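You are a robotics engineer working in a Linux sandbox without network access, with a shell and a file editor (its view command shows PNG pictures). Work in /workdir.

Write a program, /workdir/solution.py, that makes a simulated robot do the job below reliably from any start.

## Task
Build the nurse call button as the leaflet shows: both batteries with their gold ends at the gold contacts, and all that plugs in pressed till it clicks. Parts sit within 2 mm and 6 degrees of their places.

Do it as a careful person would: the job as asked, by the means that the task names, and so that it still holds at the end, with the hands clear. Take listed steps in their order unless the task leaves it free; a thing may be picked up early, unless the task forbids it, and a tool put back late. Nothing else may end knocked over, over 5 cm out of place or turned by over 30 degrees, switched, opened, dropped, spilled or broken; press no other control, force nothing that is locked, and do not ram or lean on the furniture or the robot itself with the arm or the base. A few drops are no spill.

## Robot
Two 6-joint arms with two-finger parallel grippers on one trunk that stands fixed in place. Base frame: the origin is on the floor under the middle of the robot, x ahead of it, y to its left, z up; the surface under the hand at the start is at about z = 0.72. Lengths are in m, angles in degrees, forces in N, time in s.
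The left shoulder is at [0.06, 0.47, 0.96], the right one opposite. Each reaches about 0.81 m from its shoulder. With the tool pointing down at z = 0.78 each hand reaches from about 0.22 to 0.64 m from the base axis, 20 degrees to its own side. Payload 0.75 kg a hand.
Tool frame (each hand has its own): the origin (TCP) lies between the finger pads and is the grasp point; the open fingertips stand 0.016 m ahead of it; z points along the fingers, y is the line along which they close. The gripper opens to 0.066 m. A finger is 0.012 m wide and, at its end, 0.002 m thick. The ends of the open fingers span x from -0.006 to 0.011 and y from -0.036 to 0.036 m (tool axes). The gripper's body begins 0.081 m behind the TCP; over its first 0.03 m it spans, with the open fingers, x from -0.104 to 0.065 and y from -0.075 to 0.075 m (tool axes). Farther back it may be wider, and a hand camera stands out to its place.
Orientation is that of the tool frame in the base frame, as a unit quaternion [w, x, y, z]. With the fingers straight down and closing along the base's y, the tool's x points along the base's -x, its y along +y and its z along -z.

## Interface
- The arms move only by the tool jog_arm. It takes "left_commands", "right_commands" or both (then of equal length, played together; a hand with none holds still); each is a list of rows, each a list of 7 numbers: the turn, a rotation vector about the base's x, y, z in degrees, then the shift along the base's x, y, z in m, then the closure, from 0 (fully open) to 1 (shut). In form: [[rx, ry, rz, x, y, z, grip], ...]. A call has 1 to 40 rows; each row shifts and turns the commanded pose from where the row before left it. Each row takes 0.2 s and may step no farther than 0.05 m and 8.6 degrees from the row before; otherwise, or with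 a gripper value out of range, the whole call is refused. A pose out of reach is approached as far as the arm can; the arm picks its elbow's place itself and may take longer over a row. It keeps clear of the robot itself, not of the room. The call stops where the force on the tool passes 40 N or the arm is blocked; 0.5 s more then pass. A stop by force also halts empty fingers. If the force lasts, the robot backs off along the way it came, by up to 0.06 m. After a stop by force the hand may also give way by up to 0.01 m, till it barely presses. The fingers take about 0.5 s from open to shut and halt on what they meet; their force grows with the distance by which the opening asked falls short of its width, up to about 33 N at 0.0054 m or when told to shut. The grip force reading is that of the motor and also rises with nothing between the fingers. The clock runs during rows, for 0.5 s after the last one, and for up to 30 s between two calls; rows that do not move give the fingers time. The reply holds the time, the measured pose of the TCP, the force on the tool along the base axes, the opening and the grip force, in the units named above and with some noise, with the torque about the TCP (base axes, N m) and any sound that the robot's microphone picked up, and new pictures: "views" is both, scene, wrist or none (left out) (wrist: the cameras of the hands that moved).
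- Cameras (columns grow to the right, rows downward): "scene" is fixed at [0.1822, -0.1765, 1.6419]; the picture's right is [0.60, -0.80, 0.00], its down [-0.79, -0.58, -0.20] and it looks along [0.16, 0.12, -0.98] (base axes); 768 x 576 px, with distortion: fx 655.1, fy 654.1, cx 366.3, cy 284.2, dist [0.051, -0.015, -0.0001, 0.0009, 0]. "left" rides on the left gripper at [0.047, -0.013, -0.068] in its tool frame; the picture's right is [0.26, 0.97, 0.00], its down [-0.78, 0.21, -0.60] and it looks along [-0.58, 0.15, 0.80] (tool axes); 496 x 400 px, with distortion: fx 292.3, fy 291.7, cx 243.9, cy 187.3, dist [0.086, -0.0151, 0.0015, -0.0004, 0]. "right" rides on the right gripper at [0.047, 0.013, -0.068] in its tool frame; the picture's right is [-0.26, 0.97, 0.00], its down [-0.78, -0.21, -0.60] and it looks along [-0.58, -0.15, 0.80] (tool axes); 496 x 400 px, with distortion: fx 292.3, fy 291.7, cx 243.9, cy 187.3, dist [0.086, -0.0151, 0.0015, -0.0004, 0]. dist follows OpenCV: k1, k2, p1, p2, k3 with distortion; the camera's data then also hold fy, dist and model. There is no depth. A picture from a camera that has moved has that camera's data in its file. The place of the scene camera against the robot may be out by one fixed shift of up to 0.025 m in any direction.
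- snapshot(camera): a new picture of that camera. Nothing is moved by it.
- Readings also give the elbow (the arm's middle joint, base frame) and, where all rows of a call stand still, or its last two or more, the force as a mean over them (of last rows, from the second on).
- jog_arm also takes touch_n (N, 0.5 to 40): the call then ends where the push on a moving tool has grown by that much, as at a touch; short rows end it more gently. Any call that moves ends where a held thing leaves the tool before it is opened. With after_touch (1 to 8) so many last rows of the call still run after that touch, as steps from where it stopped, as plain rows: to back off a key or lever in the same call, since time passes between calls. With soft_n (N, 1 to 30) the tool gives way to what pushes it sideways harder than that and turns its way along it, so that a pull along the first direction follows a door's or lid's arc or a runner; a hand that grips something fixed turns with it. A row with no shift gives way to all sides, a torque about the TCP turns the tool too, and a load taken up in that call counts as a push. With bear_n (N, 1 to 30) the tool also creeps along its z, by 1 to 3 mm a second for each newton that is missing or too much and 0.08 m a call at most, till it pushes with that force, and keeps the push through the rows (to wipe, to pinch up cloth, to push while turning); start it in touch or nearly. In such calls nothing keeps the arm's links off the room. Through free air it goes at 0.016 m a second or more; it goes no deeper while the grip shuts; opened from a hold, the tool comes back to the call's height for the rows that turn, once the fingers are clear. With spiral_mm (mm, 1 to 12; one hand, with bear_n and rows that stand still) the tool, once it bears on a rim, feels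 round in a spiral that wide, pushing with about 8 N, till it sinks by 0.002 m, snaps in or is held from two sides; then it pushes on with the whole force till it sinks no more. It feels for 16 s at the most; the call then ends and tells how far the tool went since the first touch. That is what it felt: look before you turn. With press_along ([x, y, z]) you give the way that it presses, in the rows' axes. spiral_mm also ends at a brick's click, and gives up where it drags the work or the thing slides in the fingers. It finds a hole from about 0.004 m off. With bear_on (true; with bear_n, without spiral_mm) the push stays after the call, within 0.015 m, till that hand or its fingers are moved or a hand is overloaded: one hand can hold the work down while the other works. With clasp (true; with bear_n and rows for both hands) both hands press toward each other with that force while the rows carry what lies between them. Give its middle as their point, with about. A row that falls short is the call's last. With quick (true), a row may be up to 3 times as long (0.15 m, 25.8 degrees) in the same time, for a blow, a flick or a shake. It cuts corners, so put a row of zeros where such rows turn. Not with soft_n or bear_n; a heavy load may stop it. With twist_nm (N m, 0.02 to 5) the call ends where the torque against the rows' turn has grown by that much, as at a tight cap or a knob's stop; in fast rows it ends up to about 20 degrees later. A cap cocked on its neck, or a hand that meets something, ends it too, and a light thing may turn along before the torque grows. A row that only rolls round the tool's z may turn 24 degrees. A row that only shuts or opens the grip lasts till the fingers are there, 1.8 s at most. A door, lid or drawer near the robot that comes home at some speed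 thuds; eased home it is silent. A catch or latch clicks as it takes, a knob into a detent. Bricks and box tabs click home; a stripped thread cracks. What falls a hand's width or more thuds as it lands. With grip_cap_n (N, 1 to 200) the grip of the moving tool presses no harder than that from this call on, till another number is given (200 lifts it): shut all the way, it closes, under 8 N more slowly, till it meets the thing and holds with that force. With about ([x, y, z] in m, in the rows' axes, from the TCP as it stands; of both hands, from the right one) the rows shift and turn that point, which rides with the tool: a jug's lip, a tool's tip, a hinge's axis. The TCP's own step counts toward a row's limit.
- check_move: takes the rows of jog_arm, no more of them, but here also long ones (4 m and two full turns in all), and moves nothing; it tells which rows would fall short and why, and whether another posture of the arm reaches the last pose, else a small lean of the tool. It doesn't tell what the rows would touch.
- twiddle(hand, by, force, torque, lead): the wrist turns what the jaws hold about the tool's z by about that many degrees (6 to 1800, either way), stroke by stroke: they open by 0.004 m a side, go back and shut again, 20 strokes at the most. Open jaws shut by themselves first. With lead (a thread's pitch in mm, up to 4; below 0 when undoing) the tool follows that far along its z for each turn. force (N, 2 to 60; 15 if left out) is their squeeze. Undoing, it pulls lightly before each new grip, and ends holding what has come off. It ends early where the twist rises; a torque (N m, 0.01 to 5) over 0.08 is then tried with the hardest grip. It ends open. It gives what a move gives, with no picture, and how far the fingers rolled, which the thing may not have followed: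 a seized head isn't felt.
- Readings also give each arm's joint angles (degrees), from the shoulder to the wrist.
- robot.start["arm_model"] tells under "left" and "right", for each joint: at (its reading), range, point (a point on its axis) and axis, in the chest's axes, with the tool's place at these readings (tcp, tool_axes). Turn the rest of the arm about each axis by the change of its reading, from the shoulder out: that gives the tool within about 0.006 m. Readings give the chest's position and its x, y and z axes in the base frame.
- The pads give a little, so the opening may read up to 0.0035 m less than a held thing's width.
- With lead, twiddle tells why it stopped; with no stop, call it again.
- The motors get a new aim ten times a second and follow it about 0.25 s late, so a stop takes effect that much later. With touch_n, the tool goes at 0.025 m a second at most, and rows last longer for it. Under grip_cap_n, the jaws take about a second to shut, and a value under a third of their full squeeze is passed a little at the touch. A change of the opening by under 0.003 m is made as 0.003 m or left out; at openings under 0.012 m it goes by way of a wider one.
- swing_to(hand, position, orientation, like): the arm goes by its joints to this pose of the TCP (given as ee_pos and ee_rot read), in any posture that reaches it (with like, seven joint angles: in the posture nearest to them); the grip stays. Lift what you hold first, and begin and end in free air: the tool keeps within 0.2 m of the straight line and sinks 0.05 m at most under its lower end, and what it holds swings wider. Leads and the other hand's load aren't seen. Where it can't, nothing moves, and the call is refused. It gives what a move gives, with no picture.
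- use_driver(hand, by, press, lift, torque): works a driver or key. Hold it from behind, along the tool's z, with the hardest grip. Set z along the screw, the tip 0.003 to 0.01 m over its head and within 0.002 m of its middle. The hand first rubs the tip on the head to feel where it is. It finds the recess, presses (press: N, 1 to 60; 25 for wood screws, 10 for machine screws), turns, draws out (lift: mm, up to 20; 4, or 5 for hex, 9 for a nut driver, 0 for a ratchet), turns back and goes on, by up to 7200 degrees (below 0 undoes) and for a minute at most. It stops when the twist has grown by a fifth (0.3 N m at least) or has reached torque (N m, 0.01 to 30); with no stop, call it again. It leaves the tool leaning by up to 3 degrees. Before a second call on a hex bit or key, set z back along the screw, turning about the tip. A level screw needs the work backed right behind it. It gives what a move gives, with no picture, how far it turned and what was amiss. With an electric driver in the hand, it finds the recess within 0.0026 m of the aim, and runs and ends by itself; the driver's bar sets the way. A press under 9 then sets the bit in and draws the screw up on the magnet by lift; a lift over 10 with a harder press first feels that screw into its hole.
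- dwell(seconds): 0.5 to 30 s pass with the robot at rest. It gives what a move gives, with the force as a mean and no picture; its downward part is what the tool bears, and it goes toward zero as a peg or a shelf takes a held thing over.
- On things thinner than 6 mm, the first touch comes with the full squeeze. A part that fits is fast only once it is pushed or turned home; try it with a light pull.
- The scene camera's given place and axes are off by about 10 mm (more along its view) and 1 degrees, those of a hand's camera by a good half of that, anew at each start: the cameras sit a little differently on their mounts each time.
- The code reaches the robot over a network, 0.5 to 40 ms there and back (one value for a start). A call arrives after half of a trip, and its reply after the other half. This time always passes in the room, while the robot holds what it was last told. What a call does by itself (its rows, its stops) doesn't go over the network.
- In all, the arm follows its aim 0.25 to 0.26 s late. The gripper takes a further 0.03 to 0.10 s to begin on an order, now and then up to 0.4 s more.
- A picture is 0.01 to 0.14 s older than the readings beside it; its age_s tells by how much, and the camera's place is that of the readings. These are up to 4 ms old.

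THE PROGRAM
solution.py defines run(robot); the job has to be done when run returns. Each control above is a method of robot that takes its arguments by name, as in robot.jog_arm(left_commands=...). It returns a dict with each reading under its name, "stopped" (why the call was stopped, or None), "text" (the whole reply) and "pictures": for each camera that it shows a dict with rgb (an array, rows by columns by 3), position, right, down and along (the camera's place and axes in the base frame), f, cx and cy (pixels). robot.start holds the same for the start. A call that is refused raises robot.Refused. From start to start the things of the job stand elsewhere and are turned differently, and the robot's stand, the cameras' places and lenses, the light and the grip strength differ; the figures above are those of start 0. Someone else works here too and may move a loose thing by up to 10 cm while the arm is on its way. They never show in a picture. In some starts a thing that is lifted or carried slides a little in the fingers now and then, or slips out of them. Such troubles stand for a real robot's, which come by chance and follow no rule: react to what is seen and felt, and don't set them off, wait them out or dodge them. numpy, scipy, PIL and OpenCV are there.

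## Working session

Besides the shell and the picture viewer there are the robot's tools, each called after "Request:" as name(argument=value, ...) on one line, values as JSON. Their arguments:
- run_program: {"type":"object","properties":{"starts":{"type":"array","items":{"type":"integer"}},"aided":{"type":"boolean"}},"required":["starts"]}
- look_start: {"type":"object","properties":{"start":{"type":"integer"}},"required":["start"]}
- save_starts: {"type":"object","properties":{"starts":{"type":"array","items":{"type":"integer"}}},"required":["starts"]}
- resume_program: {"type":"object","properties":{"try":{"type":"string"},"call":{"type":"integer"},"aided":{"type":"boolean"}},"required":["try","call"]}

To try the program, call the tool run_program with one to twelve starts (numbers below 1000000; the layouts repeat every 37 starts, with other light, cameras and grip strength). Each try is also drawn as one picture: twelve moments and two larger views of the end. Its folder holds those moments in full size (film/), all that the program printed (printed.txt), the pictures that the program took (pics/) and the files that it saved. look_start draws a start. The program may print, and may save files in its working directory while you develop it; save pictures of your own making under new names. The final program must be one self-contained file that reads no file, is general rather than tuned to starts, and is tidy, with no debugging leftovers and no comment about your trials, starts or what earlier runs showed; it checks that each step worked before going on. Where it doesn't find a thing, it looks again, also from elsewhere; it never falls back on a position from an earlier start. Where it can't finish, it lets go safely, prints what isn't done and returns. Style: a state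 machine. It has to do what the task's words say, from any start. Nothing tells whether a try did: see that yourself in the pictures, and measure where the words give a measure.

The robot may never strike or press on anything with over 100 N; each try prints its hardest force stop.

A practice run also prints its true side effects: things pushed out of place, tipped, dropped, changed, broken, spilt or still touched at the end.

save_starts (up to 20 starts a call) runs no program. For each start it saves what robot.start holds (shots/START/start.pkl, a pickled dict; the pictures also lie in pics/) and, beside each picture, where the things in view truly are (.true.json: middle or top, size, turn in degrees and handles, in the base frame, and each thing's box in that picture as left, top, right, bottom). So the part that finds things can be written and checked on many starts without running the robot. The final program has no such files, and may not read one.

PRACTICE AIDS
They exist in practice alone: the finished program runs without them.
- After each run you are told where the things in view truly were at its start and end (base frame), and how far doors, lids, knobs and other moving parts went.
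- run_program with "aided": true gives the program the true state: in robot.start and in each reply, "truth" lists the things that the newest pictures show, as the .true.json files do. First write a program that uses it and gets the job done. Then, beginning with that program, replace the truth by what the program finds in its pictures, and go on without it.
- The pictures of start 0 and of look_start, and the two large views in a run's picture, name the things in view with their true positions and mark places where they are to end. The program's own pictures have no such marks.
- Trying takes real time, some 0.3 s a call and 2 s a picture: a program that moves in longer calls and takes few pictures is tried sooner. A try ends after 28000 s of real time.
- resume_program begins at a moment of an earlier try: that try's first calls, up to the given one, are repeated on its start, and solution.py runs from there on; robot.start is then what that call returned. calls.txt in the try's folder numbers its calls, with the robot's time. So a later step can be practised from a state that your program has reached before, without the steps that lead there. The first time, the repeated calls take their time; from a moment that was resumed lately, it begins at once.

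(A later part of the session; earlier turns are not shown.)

```bash
cd /workdir && cat src/h_scene.py && cat src/g_parts.py && cat src/d_view.py
```

```text
# ---------------------------------------------------------------- keeping track of the scene

class Scene:
    """Where the things are. A loose thing's pose is kept in the base frame, a held one's in its hand's, and one
    that is fast in its host goes with the host."""

    def __init__(self, rig):
        self.rig, self.belief = rig, rig.belief
        self.things = job_things()
        self.mat, self.leaflet, self.back, *self.parts = self.things
        self.leaflet.place = pose(LEAFLET_PLACE)

    def fast(self, thing):
        return thing is self.leaflet or thing.seated and thing.clicks

    def pose(self, thing):
        if self.fast(thing):
            return self.seat(thing)
        return thing.holder.tool() @ self.belief.value[thing] if thing.holder else self.belief.value[thing]

    def keys(self, thing):
        return self.keys(thing.host) if self.fast(thing) else [thing] + (thing.holder.keys[:-1] if thing.holder else [])

    def seat(self, part):
        return self.pose(part.host) @ part.place

    def centre(self, thing):
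        return apply(self.pose(thing), thing.centre)

    def loose(self):
        return [part for part in self.parts if not part.seated and not part.holder]

    def bodies(self, *without):
        return [(t.solids, self.pose(t)) for t in self.things if t.known and t not in without] + [(PLATFORM, pose())]

    def obstacles(self, *without):
        margins = [(KEEP_OUT, self.pose(self.leaflet)), (MAT_BERTH, self.pose(self.mat))]
        return self.bodies(self.leaflet, *without) + margins

    def begin(self, mat):
        self.belief.define(self.mat, lambda: mat, [], spread((16, 16, 3), (0.1, 0.1, 1.5)))
        self.mat.known = self.leaflet.known = True
        self.put(self.back, mat, spread((0.7, 0.7, 0.1), (0.1, 0.1, 0.5)))

    def put(self, thing, T, noise, on=None):
        """Takes the thing to lie at T, as surely as `noise` says against the thing `on` which it rests."""
        on = on or self.mat
        local = inv(self.pose(on)) @ T
        self.let_go(thing)
        self.belief.define(thing, lambda: self.pose(on) @ local, self.keys(on), noise)
        thing.known = True

    def take(self, arm, part, grip):
        """The part is now between the fingers, which have centred it and more or less turned it to face them."""
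        self.belief.define(part, lambda: inv(arm.tool()) @ self.pose(part), arm.keys[:-1] + [part], 0)
        tips = grip.tool @ pose(FINGERTIP)
        held = self.belief.value[part] @ tips
        step = gap(pose(FINGERTIP), held) * (0, 1, 0, 0.6, 0, 1)
        self.belief.value[part] = nudge(held, step) @ inv(tips)
        self.belief.loosen(part, spread(0, (step[3] / DEG, 0, 0)))
        part.holder, arm.held = arm, part
        self.slide(part, 1)

    def slide(self, part, amount):
        """Allows for the held part having slid or turned between the fingers, by about `amount` millimetres."""
        H = self.belief.value[part]
        lever = np.eye(6)
        lever[:3, 3:] = np.cross(np.eye(3), H[:3, 3] - FINGERTIP).T
        self.belief.loosen(part, lever @ spread((0.8, 0.25, 1), (0.3, 0.7, 0.4)) @ lever.T * amount ** 2)

    def let_go(self, part):
        if part.holder:
            self.belief.define(part, lambda: self.pose(part), self.keys(part), 0)
            part.holder.held = part.holder = None

    def jostle(self):
        """Allows for the work having shifted under a push."""
        for thing in (self.mat, self.back, self.parts[0]):
            if thing.known and not thing.holder:
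                self.belief.loosen(thing, spread((0.8, 0.8, 0.03), (0.02, 0.02, 0.25)))

    def view(self, arm, picture=None):
        view = View(picture or self.rig.call("snapshot", camera=arm.side)["pictures"][arm.side])
        view.arm, view.camera = arm, arm.camera()
        view.fingers = finger_solids(arm.gap)
        if arm.calibrations < 3 and arm.opening == WIDEST:
            arm.calibrations += self.calibrate(view)
        view.hide([(view.fingers, arm.tool())])
        return view

    def look(self, arm, tries=3):
        """A new picture, tied to the work board, the back and the large parts on it."""
        view = self.view(arm)
        marks = [self.mat, self.back] + [part for part in self.parts if part.seated and part.radius > 0.04]
        fits = [self.track(view, thing, tries) for thing in marks]
        for thing, result in zip(marks, fits):
            thing.doubted |= not thing.clicks and result.expected >= 60 and result.support < 0.3
        view.tied = any(result.good for result in fits)
        view.local = inv(self.pose(self.mat)) @ view.camera
        return view

    def survey(self, arm, tries=4):
        """The same, made ready for finding parts by their colours."""
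        view = self.look(arm, tries)
        arm.purple = view.read_colours(self.bodies(), arm.purple)
        return view

    def measure(self, view, solids, others, locate, keys, tries, least, floor=0.15):
        """Fits solids to the picture, whose pose `locate` gives from the keys, and learns from it if they are there."""
        arm = view.arm
        camera = view.camera = arm.camera()
        frame, H = self.belief.linearise(lambda: camera @ inv(arm.camera()) @ locate(), {*arm.keys, *keys})
        doubt = H @ self.belief.cov @ H.T + spread(floor, 0.15)
        prior = np.linalg.inv(doubt)
        points = apply(frame @ solids[0].frame, CUBE * solids[0].half)
        draws = np.random.default_rng(0).multivariate_normal(np.zeros(6), doubt, max(tries, 8))
        blur = np.median([norm(view.project(apply(nudge(frame, d) @ inv(frame), points)) - view.project(points))
                          for d in draws])
        reaches = [reach for reach in (24, 14, 8) if reach < 4 * blur + 1] + [5, 3, 2]
        best = Fit(frame)
        for k in range(tries):
            result = fit(view, solids, others, frame, prior, reaches, start=nudge(frame, 1.5 * draws[k] * (k > 0)))
            best = max(best, result, key=lambda option: option.merit)
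            if k >= blur - 4 and (best.support > 0.8 or not best.expected):
                break
        step = gap(best.frame, frame)
        best.surprise = np.sqrt(step @ prior @ step)
        plain = best.support > 0.75 and best.found > 50
        enough = best.support >= (least if best.surprise < 2 else max(least, 0.5)) and best.found >= 10
        best.good = enough and (best.surprise < 6 or plain)
        if best.good:
            if best.surprise > 4:
                self.belief.doubt(H, step, prior)
            pull = best.information @ step + (prior @ step if best.surprise <= 4 else 0)
            self.belief.update(H, best.information, pull, spread(floor, 0.15))
            view.camera = arm.camera()
        return best

    def track(self, view, thing, tries=6, least=0.5, glare=False):
        solids = thing.in_hand if thing.holder else thing.solids
        solids = in_glare(solids) if glare else solids
        solids, own, floor = (MAT + BACK[:1], self.back, 0.8) if thing is self.mat else (solids, thing, 0.15)
        others = self.bodies(thing, own) + [(view.fingers, view.arm.tool())]
        return self.measure(view, solids, others, lambda: self.pose(thing), self.keys(thing), tries, least, floor)

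    def calibrate(self, view):
        """Finds how the camera sits on its hand from the outlines of the open fingers."""
        arm = view.arm
        backdrop = [([box("table", 0, 0, (300, 310), 3000, 3000)], arm.camera())]
        return self.measure(view, view.fingers, backdrop, arm.tool, [], tries=40, least=0.75).good


# ---------------------------------------------------------------- the parts, their places and how to hold them

class Grip:
    """A way to hold a part: the tool's pose in the part's frame, its fingertips `depth` beyond `point` (mm)."""

    def __init__(self, width, point, turn, depth, cost):
        self.tool = pose(np.array(point) * MM - turn @ (FINGERTIP - UP * depth * MM), turn)
        self.width, self.cost = width * MM, cost


def grips(width, point, yaws=(0,), lean=171, depth=0.0, cost=0.0, least=0):
    """Grips that close across the part's side, leaning from `least` to `lean` degrees from its axis."""
    pitches = [pitch * DEG for pitch in range(-lean, lean + 1, 9) if abs(pitch) >= least]
    return [Grip(width, point, rot_z(yaw * DEG) @ rot_y(pitch) @ DOWN, max(depth, 2 * abs(np.sin(pitch))), cost)
            for yaw in yaws for pitch in pitches]


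def side_grips(width, height, yaws=(0,), depth=0.0):
    """Grips about the middle of an upright part's side, and higher ones for a leaning hand that is short of room."""
    higher = grips(width, (0, 0, height + 2), yaws, 54, cost=3, least=18)
    return grips(width, (0, 0, height), yaws, depth=depth) + higher


def end_grips(height, yaws=(0,)):
    """Grips that close on the part's top and foot."""
    return [Grip(height, (0, 0, height / 2), rot_z(yaw * DEG) @ rot_x(roll * DEG) @ DOWN, depth, cost)
            for yaw in yaws for roll in (-90, 90) for depth, cost in ((2, 1.5), (0.5, 5))]


def presses(part, x):
    """The tool's poses, in the part's frame, that set the lowest edges of both fingertips on its top at x."""
    top = 1 - cast([(part.solids, pose())], np.array([x, part.straddle / 2, 1]), -UP[None])[0][0]
    return np.array([pose((x, 0, top), rot_z(yaw * DEG) @ rot_y(pitch * DEG) @ DOWN)
                     @ pose((3.5 * MM * np.clip(pitch / 12, -1, 1), 0, 0) - FINGERTIP)
                     for yaw in range(0, 360, 15) for pitch in range(-54, 55, 9)])


def turns(count, rot=rot_z):
    return np.array([pose(turn=rot(2 * np.pi * k / count)) for k in range(count)])


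def tilted_turns(angles, alike):
    """For each angle, the turns that tilt a part by it and that differ by more than the part's `alike` turns."""
    known = np.zeros((0, 9))
    for angle in angles:
        fresh = []
        for R in (spin @ rot(angle * DEG) for rot in (rot_x, rot_y) for spin in turns(24)[:, :3, :3]):
            if not len(known) or (known @ R.ravel()).max() < 1 + 2 * np.cos(8 * DEG):
                fresh.append(R)
                known = np.vstack([known, (R @ alike[..., :3, :3]).reshape(-1, 9)])
        yield angle, fresh


class Thing:
    """Something on the table. A part has its place in a host, the turns that leave it the same and its grips, and:

    entry     how far above its place it first meets the host, and from where on it stands there by itself (mm)
    clicks    whether it clicks in
    topples   whether it may lie otherwise than upright
    rolls     by how many degrees the jaws may stand askew to its flat sides
    straddle  how far apart the fingertips are that press it home (mm)
    in_hand   its solids as they show between the fingers
    lends     the grips by which its host can be taken once it is in
    """

    def __init__(self, name, solids, host=None, place=(0, 0, 0), alike=turns(1), holds=(), entry=(0, 0), clicks=True,
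                 topples=True, rolls=(), straddle=8, in_hand=None, lends=()):
        self.name, self.solids, self.host, self.alike, self.grips = name, solids, host, alike, holds
        self.place, (self.entry, self.steady) = pose(np.array(place) * MM), np.array(entry) * MM
        self.clicks, self.topples, self.rolls = clicks, topples, rolls
        self.straddle, self.in_hand, self.lends = straddle * MM, in_hand or solids, lends
        self.points = skin(solids, 4 * MM) if holds else skin(solids[:1], 40 * MM)
        self.centre = (self.points.min(0) + self.points.max(0)) / 2
        self.radius = norm(self.points - self.centre).max()
        self.paints = sorted({solid.paint for solid in solids[:2] if solid.style in (PLAIN, SHINY)} - {PAINT["hole"]})
        self.shiny = solids[0].style == SHINY
        self.known = self.sure = self.sought = self.seated = self.clicked = self.doubted = False
        self.flat, self.holder, self.leads, self.ruled_out, self.unseen, self.setbacks = True, None, [], [], 1.0, 0


def job_things():
    """The work board, the leaflet, the back, and the parts in the leaflet's order."""
    top, on_post = BOARD_TOP, (6, 4.3)
    mat = Thing("work board", MAT)
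    back = Thing("back", BACK, mat)
    board_grips = [grip for x in (-24, -12, 0, 12, 24) for grip in grips(36, (x, 0, 1), (0, 180), 45, 3, (x / 25) ** 2)]
    board_grips += grips(7, (-11, 0, 5), range(0, 360, 15), lean=45, depth=1, cost=2)
    board_grips += grips(6, (17, 0, 5), range(0, 360, 90), 45, 1, 2.5)
    board_grips += grips(12, (40.5, -5, 5), (0, 180), 45, 1, 4)
    board = Thing("circuit board", BOARD, back, (-29, 0, 10), turns(1), board_grips, (6, 3),
                  clicks=False, topples=False, rolls=(4,))
    cover_grips = [grip for x in range(-54, 55, 18) for grip in grips(58, (x, 0, 19), (0, 180), 45, 2, (x / 25) ** 2)]
    cover = Thing("cover", COVER, back, (0, 0, PLATE), turns(1), cover_grips, (16, 4.5), topples=False, rolls=(5, 9))
    battery_grips = grips(14, (0, 0, 0), (0, 180), 72, 2) + grips(50, (0, 0, 0), (90, 270), 0, 3, 2)
    for x in (-12, 0, 12):
        battery_grips += grips(14, (x, 0, 2), (0, 180), 54, cost=3 + abs(x) / 6, least=27)
    return [
        mat, Thing("leaflet", LEAFLET, mat), back, board,
        Thing("buzzer", BUZZER, board, (-11, 0, top), turns(24), side_grips(16, 6) + end_grips(12), on_post,
              lends=grips(16, (-11, 0, top + 6), range(0, 360, 15), lean=45, cost=2)),
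        Thing("lamp", LAMP, board, (-35, 0, top), turns(24), side_grips(13, 5) + end_grips(14), on_post,
              straddle=4.5, in_hand=LAMP_IN_HAND),
        Thing("radio", RADIO, board, (40.5, -5, top), turns(2),
              side_grips(20, 6) + side_grips(12, 6, (90,)) + end_grips(12, range(0, 180, 15)), on_post, rolls=(5, 9)),
        Thing("switch", SWITCH, board, (17, 0, top), turns(4),
              side_grips(14, 5.5) + end_grips(14, range(0, 90, 15)), on_post, rolls=(5, 9)),
        *[Thing("battery", BATTERY, back, (53, y, 16), turns(36, rot_x), battery_grips, (11.5, 4.5),
                topples=False, straddle=4.5) for y in (12.5, -12.5)],
        cover,
        Thing("lens", LENS, cover, (-64.3, 0, COVER_TOP - 5), turns(24),
              side_grips(18, 10, depth=0.5) + end_grips(17), (5, 3.3)),
        Thing("key", KEY, cover, (-12, 0, COVER_TOP - 5), turns(24),
              side_grips(36, 11, depth=0.5) + end_grips(17), (5, 3.3))]


# ---------------------------------------------------------------- pictures and fitting shapes to them

class View:
    """One picture with its lens, the camera's pose as best known, and what the fingers hide."""

    def __init__(self, picture):
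        self.rgb = np.asarray(picture["rgb"])[..., :3].astype(np.float32)
        self.height, self.width = self.rgb.shape[:2]
        self.focal = np.array([picture["f"], picture.get("fy", picture["f"])])
        self.centre = np.array([picture["cx"], picture["cy"]])
        self.lens = np.array(picture.get("dist", np.zeros(5)), float)
        axes = np.array([picture["right"], picture["down"], picture["along"]]).T
        self.read = pose(picture["position"], Rotation.from_matrix(axes).as_matrix())
        self.camera = self.read
        self.hidden = np.zeros((self.height, self.width), np.uint8)

    def project(self, points, camera=None):
        p = apply(inv(self.camera if camera is None else camera), points)
        x, y = np.moveaxis(np.clip(p[..., :2] / np.maximum(p[..., 2:], 1e-4), -1.6, 1.6), -1, 0)
        k1, k2, p1, p2 = self.lens[:4]
        r = x * x + y * y
        radial = 1 + k1 * r + k2 * r * r
        bent = (x * radial + 2 * p1 * x * y + p2 * (r + 2 * x * x), y * radial + p1 * (r + 2 * y * y) + 2 * p2 * x * y)
        return np.stack(bent, -1) * self.focal + self.centre

    def rays(self, pixels):
        K = np.array([[self.focal[0], 0, self.centre[0]], [0, self.focal[1], self.centre[1]], [0, 0, 1]])
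        flat = cv2.undistortPoints(np.asarray(pixels, float).reshape(-1, 1, 2), K, self.lens)[:, 0]
        return unit(np.c_[flat, np.ones(len(flat))]) @ self.camera[:3, :3].T

    def shows(self, pixels, margin=2):
        u, v = np.moveaxis(np.rint(pixels).astype(int), -1, 0)
        inside = (u >= margin) & (u < self.width - margin) & (v >= margin) & (v < self.height - margin)
        return inside & (self.hidden[np.clip(v, 0, self.height - 1), np.clip(u, 0, self.width - 1)] == 0)

    def sample(self, pixels, image=None):
        image = self.rgb if image is None else image
        return cv2.remap(image, pixels.astype(np.float32), None, cv2.INTER_LINEAR, borderMode=cv2.BORDER_REPLICATE)

    def sees(self, points, bodies, margin=8):
        """Which of the points lie in the picture with nothing before them."""
        ways = points - self.camera[:3, 3]
        clear = cast(bodies, self.camera[:3, 3], unit(ways))[0] > norm(ways) - 3 * MM
        return clear & (ways @ self.camera[:3, 2] > 0) & self.shows(self.project(points), margin)

    def render(self, bodies):
        """Every second pixel of every second row: where it is, and the point and the paint that it should show."""
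        pixels = np.stack(np.meshgrid(np.arange(0.5, self.width, 2), np.arange(0.5, self.height, 2)), -1)
        rays, shape = self.rays(pixels), pixels.shape[:2]
        depth, paint = cast(bodies, self.camera[:3, 3], rays)
        points = self.camera[:3, 3] + rays * np.minimum(depth, 9)[:, None]
        return pixels, points.reshape(*shape, 3), paint.reshape(shape)

    def hide(self, bodies):
        met = (self.render(bodies)[2] >= 0).astype(np.uint8)
        self.hidden = cv2.dilate(cv2.resize(met, (self.width, self.height)), np.ones((7, 7)))

    def read_colours(self, bodies, purple):
        """Rates how unlike each paint each pixel is, from 0 to 1. The light is taken from the work board, whose tint
        is returned (`purple` where too little of it shows); work board and table are matched patch by patch."""
        pixels, points, paint = self.render(bodies)
        tint = tints(self.rgb)
        small, near = self.sample(pixels, tint), self.shows(pixels) & (norm(points - self.camera[:3, 3]) < 0.5)
        grounds = [cv2.erode((near & (paint == k)).astype(np.uint8), np.ones((3, 3))) > 0 for k in range(2)]
        if grounds[0].sum() > 2000:
            purple = np.median(small[grounds[0]], 0)
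        grain, tint, small = (1.5 / np.exp(tint[..., 0])) ** 2, tint - purple, small - purple
        window = (int(0.035 * self.focal[0] / max(self.camera[2, 3] - TABLE_HEIGHT, 0.1)),) * 2
        self.unlike = np.zeros((len(TINTS), self.height, self.width), np.float32)
        for k, (dark, bright, *chroma) in enumerate(TINTS):
            usual, width = np.array(chroma[::2]), np.array(chroma[1::2])
            if k < 2:
                weight = (grounds[k] & (norm((small[..., 1:] - usual) / width) < (3, 6)[k])).astype(np.float32)
                shift = cv2.blur((small[..., 1:] - usual) * weight[..., None], window)
                shift /= cv2.blur(weight, window)[..., None] + 0.005
                usual = usual + cv2.resize(shift, (self.width, self.height))
            off = ((tint[..., 1:] - usual) ** 2 / (width ** 2 + grain[..., None])).sum(2)
            off += ((tint[..., 0] - np.clip(tint[..., 0], dark, bright)) / 0.2) ** 2
            self.unlike[k] = np.minimum(off / 10, 1)
        return purple

    def evidence(self, pixels, behind):
        """How much these pixels speak for each paint, from -1 to 1, against the paints expected `behind`."""
        u, v = np.moveaxis(np.rint(pixels).astype(int), -1, 0)
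        u, v = np.clip(u, 0, self.width - 1), np.clip(v, 0, self.height - 1)
        unlike = self.unlike[:, v, u]
        return (np.minimum(unlike[:2].min(0), self.unlike[behind, v, u]) - unlike) * self.shows(pixels, 0)


class Edges:
    """Where the targets' outlines should show: points, picture normals and the colour step along each normal."""

    def __init__(self, view, targets, others, spacing):
        eye = view.camera[:3, 3]
        found = [np.zeros((0, 8))]
        for solids, T in targets:
            for solid in solids:
                if solid.style != MUTE:
                    frame = T @ solid.frame
                    far = max(norm(frame[:3, 3] - eye), 0.07)
                    p, t = outline(solid, apply(inv(T), eye), spacing * far / view.focal[0])
                    found.append(np.c_[apply(frame, p * solid.half), unit(t * solid.half) @ frame[:3, :3].T,
                                       np.tile((solid.paint, solid.style), (len(p), 1))])
        found = np.vstack(found)
        found = found[view.shows(view.project(found[:, :3]), 4) & ((found[:, :3] - eye) @ view.camera[:3, 2] > 0.02)]
        X, tangent, (own, style) = found[:, :3], found[:, 3:6], found[:, 6:].astype(int).T
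        ray, far = unit(X - eye), norm(X - eye)
        across = unit(np.cross(ray, tangent)) / view.focal[0] * np.where(style == DRAWN, 2, 1.2)[:, None]
        depth, paint = cast(targets + others, eye, unit(np.vstack([ray - across, ray + across])))
        depth, paint = depth.reshape(2, -1), paint.reshape(2, -1)
        keep = (depth.max(0) > far - np.where(style == HOLLOW, 9, 1.5) * MM) & (depth.min(0) < far + 4 * MM)
        keep &= (paint >= 0).all(0) & (norm(np.cross(ray, tangent)) > 0.25)
        keep &= np.where(style == DRAWN, paint[0] == paint[1],
                         (paint == own).any(0) & ((paint[0] != paint[1]) | (style == SHINY)))
        step = LOG_COLOUR[np.where(style == DRAWN, own, paint[1])] - LOG_COLOUR[paint[0]]
        outward = np.where(style == DRAWN, 0, np.sign(depth[1].clip(0, 9) - depth[0].clip(0, 9)))
        self.points, self.step, self.style = X[keep], step[keep], style[keep]
        self.outward = (outward * (paint[0] != paint[1]))[keep]
        self.pixels = view.project(self.points)
        normal = unit(view.project(self.points + 1e-4 * tangent[keep]) - self.pixels)[:, ::-1] * (1, -1)
        beside = view.project(self.points + 0.1 * across[keep]) - self.pixels
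        self.normals = normal * np.sign((normal * beside).sum(1))[:, None]

    def search(self, view, reach):
        """Looks along each normal for the expected step or line; returns its offset in pixels and its strength."""
        k = 2 if reach <= 6 else 1
        offsets = np.arange(-reach - 3, reach + 3.01, 1 / k)
        line = self.pixels[:, None] + offsets[:, None] * self.normals[:, None]
        drawn, shiny = (self.style == DRAWN)[:, None], (self.style == SHINY)[:, None]
        side = (self.normals[:, ::-1] * (1, -1) * np.where(shiny, 1.5, 0.7))[:, None]
        strips = np.array([view.sample(line + side * step) for step in range(-2, 3)])
        profile = strips.mean(0)
        logs = np.log(profile + 12)
        weight = self.step - 0.6 * self.step.mean(1, keepdims=True)
        weight /= np.maximum((weight * self.step).sum(1, keepdims=True), 0.04)
        level = (logs * weight[:, None]).sum(2)
        ridge = level - np.maximum(np.roll(level, 2 * k, 1), np.roll(level, -2 * k, 1))
        rise = np.where(drawn, ridge, np.roll(level, -k, 1) - np.roll(level, k, 1))
        along = norm(np.log((strips[3] + strips[4] + 24) / (strips[0] + strips[1] + 24)))
        contrast = 2.4 * norm(np.roll(logs, -k, 1) - np.roll(logs, k, 1)) - 1.2 * along - 0.03
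        rise = np.where(shiny, np.minimum(contrast, 0.8), np.minimum(rise, 1.5))
        rise[~view.shows(line, 0) | (np.abs(offsets) > reach)] = 0
        best = np.argmax(rise * (1 - 0.5 * (offsets / (reach + 1)) ** 2), 1)
        best = np.clip(best, 3 * k, len(offsets) - 1 - 3 * k)
        rows = np.arange(len(best))
        near = best[:, None] + np.arange(-2 * k, 2 * k + 1)
        colours = profile[rows[:, None], near]
        slope = (np.diff(colours, axis=1) * unit(colours[:, -1] - colours[:, 0])[:, None]).sum(2)
        bright = (colours[:, 1:] + colours[:, :-1]).sum(2)
        peak = np.where(drawn, bright - bright.min(1, keepdims=True), slope)
        peak = np.maximum(peak - 0.4 * peak.max(1, keepdims=True), 0) + 1e-9
        return (peak * (offsets[near][:, 1:] - 0.5 / k)).sum(1) / peak.sum(1), rise[rows, best]


class Fit:
    """A fitted frame and what the picture alone says of it, rated by how strong the edge is at each expected point
    and by how many pixels it misses that point."""

    def __init__(self, frame, information=np.zeros((6, 6)), strengths=np.zeros(0), misses=np.zeros(0)):
        self.frame, self.information = frame, information
        closeness = 2.5 * np.exp(-(misses / 1.2) ** 2) - 1
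        self.agreement = (np.clip((strengths - 0.08) / 0.15, 0, 1) * closeness - 0.5).sum()
        strengths = strengths * (np.abs(misses) < 1.2)
        self.found, self.expected = int((strengths > 0.15).sum()), len(strengths)
        self.support = self.found / max(self.expected, 1)
        self.merit = np.minimum(strengths, 0.7).sum() * self.support + 1e-6 * self.expected


def fit(view, solids, others, frame, prior, reaches=(5, 3, 2), spacing=3.0, start=None):
    """Moves the solids' frame until their edges meet the picture's.

    `prior` is the information matrix that ties the frame to where it was; the search begins at `start`. A seventh
    unknown takes up how much blur swells or shrinks the whole outline.
    """
    current = frame if start is None else start
    tie = np.diag(np.full(7, 1 / 0.2 ** 2))
    tie[:6, :6] = prior
    for reach in reaches:
        edges = Edges(view, [(solids, current)], others, spacing)
        X = edges.points
        if len(X) < 8:
            return Fit(current)
        offset, strength = edges.search(view, reach)
        pull = ((view.project(X + 1e-5 * np.eye(3)[:, None]) - edges.pixels) * edges.normals).sum(2).T / 1e-5
        J = np.c_[pull, np.cross(X - current[:3, 3], pull), edges.outward]
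        trust = np.clip((strength - 0.08) / 0.25, 0, 1) / (0.5 ** 2 * max(1, len(X) / 40))
        away, change = np.r_[gap(current, frame), 0], np.zeros(7)
        for scale in np.geomspace(reach * 1.2, max(0.8, reach * 0.25), 6):
            weight = trust / (1 + ((offset - J @ change) / scale) ** 2) ** 2
            H = (J.T * weight) @ J
            change = np.linalg.solve(H + tie, J.T @ (weight * offset) - tie @ away)
        current = nudge(current, change[:6])
    information = H[:6, :6] - np.outer(H[6, :6], H[6, :6]) / (H[6, 6] + tie[6, 6])
    return Fit(current, information, strength, offset - J @ change)


def spread(shift, turn):
    """The covariance of independent errors: shifts in mm and turns in degrees, one or three of each."""
    return np.diag(np.r_[np.ones(3) * shift * MM, np.ones(3) * turn * DEG] ** 2)


def tints(rgb):
    """Each pixel's brightness, red against green, and blue against yellow, as logarithms."""
    mix = np.array([[1 / 3, 1 / 3, 1 / 3], [1, -1, 0], [-0.5, -0.5, 1]], np.float32)
    return np.log(cv2.GaussianBlur(rgb, (0, 0), 0.8) + 4) @ mix.T
```

```bash
cd /workdir && cat runs/045_start138/printed.txt | head -60; grep -n "state\|identify" runs/045_start138/log.txt | head -5; wc -l runs/045_start138/log.txt; cat devlog.py
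```

```text
Not done: lamp, radio, switch, battery, battery, cover, lens, key not fitted.
calls 385 pics 145 real 2969 cpu 1025 setbacks 22
1359 runs/045_start138/log.txt


# ======== development only
import pickle,time,traceback,copy
np.set_printoptions(precision=1,suppress=True,linewidth=200)
LOG=open('log.txt','w'); SHOTS=[]; IDS=[]; STATE={'calls':0,'clock':0,'truth':{},'t0':time.time(),'setbacks':[]}
NAMES={'circuit board':'circuit board','round buzzer':'buzzer','signal lamp':'lamp','radio module':'radio','push switch':'switch','battery cell':'battery','call unit cover':'cover','lamp lens':'lens','round call key':'key','call unit back':'back','call button leaflet':'leaflet'}
def log(*a): builtins.print("%4.0f"%STATE["clock"],*a,file=LOG,flush=True)
import builtins
def print(*a):
    log('PRINT',*a)
    if not a[0].startswith('Setback'): builtins.print(*a)
    else: STATE['setbacks'].append(a[0])
def g6(A,B):
    g=gap(A,B); return f'{g[:3]/MM} {g[3:]/DEG}'
_call=Rig.call
def call(self,control,**k):
    r=_call(self,control,**k); STATE['calls']+=1; STATE['clock']=r.get('clock',STATE['clock']); STATE['reply']=r
    if r.get('stopped') or r.get('heard') or 'out of reach' in r.get('text',''): log('   #%d'%STATE['calls'],r.get('stopped'),r.get('heard'),[l[:200] for l in r['text'].split('\n') if 'out of reach' in l])
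    T=r.get('truth') or []
    for n in {t['name'] for t in T}: STATE['truth'][NAMES.get(n,n)]=[{k:v for k,v in t.items() if k!='box'} for t in T if t['name']==n]
    return r
Rig.call=call
def vs_truth(sc,part,T=None):
    tr=STATE['truth']; T=sc.pose(part) if T is None else T; c=apply(inv(sc.pose(sc.back)),apply(T,part.centre)); M=inv(sc.pose(sc.back))@T
    s='U%s tilt %.0f yaw %.0f'%(c/MM,tilt(M)/DEG,np.arctan2(M[1,0],M[0,0])/DEG)
    if part.name in tr and 'back' in tr:
        b=tr['back'][0]; U=pose((*b['centre'][:2],.729),rot_z(b['yaw']*DEG)); t=min(tr[part.name],key=lambda t:norm(apply(inv(U),t['centre'])-c))
        s+=' | err %s tilt %s yaw %.0f'%((c-apply(inv(U),t['centre']))/MM,t['tilt'],(t['yaw']-b['yaw']+180)%360-180)
    return s
def snap(sc): return dict(poses={i:sc.pose(t) for i,t in enumerate(sc.things) if t.known},seated=[i for i,t in enumerate(sc.things) if t.seated])
_view=Scene.view
def view(self,arm,picture=None):
    v=_view(self,arm,picture); v.n=len(SHOTS); SHOTS.append(dict(call=STATE['calls'] if picture is None else 0,side=arm.side,gap=arm.gap,joints=arm.joints,camera=v.camera,tool=arm.tool(),fits=[],purple=arm.purple,truth=dict(STATE['truth']),**snap(self))); return v
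Scene.view=view
_cal=Scene.calibrate
def cal(self,view):
    g=_cal(self,view); log('   fingers',view.arm.side,g); return g
Scene.calibrate=cal
_track=Scene.track
def track(self,view,thing,*a,**k):
    T=self.pose(thing); f=_track(self,view,thing,*a,**k); s=SHOTS[view.n]
    s.update(camera=view.camera,tool=view.arm.tool(),**snap(self)); s['fits'].append((self.things.index(thing),f.good,f.support))
    if f.expected: log('   v%d %s'%(view.n,thing.name),'ok' if f.good else 'BAD','%d/%d s%.1f'%(f.found,f.expected,f.surprise),g6(f.frame,T))
    return f
Scene.track=track
_identify=identify
def identify(scene,part,views,spot):
    t=time.process_time(); g=_identify(scene,part,views,spot)
    IDS.append(dict(part=scene.things.index(part),views=[(v.n,v.local) for v in views],spot=spot,truth=dict(STATE['truth']),merit=g and g.merit,pose=g and g.pose,**snap(scene)))
    log('    id%d'%(len(IDS)-1),part.name,[v.n for v in views],'none' if g is None else 'merit %.2f odd %.2f sure %d %s'%(g.merit,g.oddness,g.sure,vs_truth(scene,part,g.pose)),'%.1fs'%(time.process_time()-t)); return g
_settle=Arm.settle
def settle(self,T,*a,**k):
    e0=apply(T,FINGERTIP)-apply(self.tool(),FINGERTIP); c=STATE['calls']; m=_settle(self,T,*a,**k); log('   settle',e0/MM,'->',m/MM,gap(T,self.tool())[3:]/DEG,STATE['calls']-c); return m
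Arm.settle=settle
_press=Arm.press
def press(self,T,height,forces,done,*a):
    it=iter(forces)
    def d(h):
        log('     push',next(it,None),g6(self.tool()@pose(FINGERTIP),T@pose(FINGERTIP)),'F',np.array(STATE['reply'][self.side+'_force']),'gap %.1f'%(self.gap/MM)); return len(h) and done(h)
    h=_press(self,T,height,forces,d,*a); d([]); return h
Arm.press=press
def story(pl):
    if not pl.steps: return '--'
    o=[]
    for k in range(len(pl.steps)):
        tb,h,p=pl.steps[k]
        if tb.choice[h,p] is None: o.append('held'); continue
        arm,g,T,play=pl.step(k); a=norm(rotvec(play))/DEG
        o.append((arm.side[0]+'w%.0f:'%(g.width/MM) if k%2==0 else '>')+'%d'%round(lean(T@g.tool@play)/DEG)+('~%d'%round(a) if a>1 else '')+('t%d'%round(tilt(T)/DEG) if k%2 and tilt(T)>2*DEG else '')+' '*(k%2))
    return ''.join(o)+'cost %.1f'%pl.cost
_plan=Plan.__init__
def plan_(self,*a):
    t=time.process_time(); _plan(self,*a); log('   plan',story(self),'%.1fs'%(time.process_time()-t))
Plan.__init__=plan_
def wrap(name):
    f=getattr(Job,name)
    def g(self):
        p=self.part; log('==' if name in('next_part','finish') else '-',name,p and p.name,self.arm.side,'#%d'%STATE['calls'],'cpu %.0f'%time.process_time(),vs_truth(self.scene,p) if p and p.known and name in('decide','deliver') else '',np.array(self.offset())/(MM,MM,DEG,DEG) if name=='decide' else '',g6(self.scene.belief.value[p]@self.grip.tool@pose(FINGERTIP),pose(FINGERTIP)) if p and p.holder else ''); return f(self)
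    setattr(Job,name,g)
for n in 'get_ready find_board survey next_part search examine decide plan pick deliver put_away set_down approach straighten inspect insert withdraw press check recover finish'.split(): wrap(n)
def dump():
    pickle.dump((SHOTS,IDS),open('shots.pkl','wb')); m='calls %d pics %d real %.0f cpu %.0f setbacks %d'%(STATE['calls'],len(SHOTS),time.time()-STATE['t0'],time.process_time(),len(STATE['setbacks'])); log(m); builtins.print(m)
def run(robot):
    try: Job(robot).run()
    except Exception: log(traceback.format_exc()); builtins.print('CRASH',traceback.format_exc()[-300:])
    dump()
```

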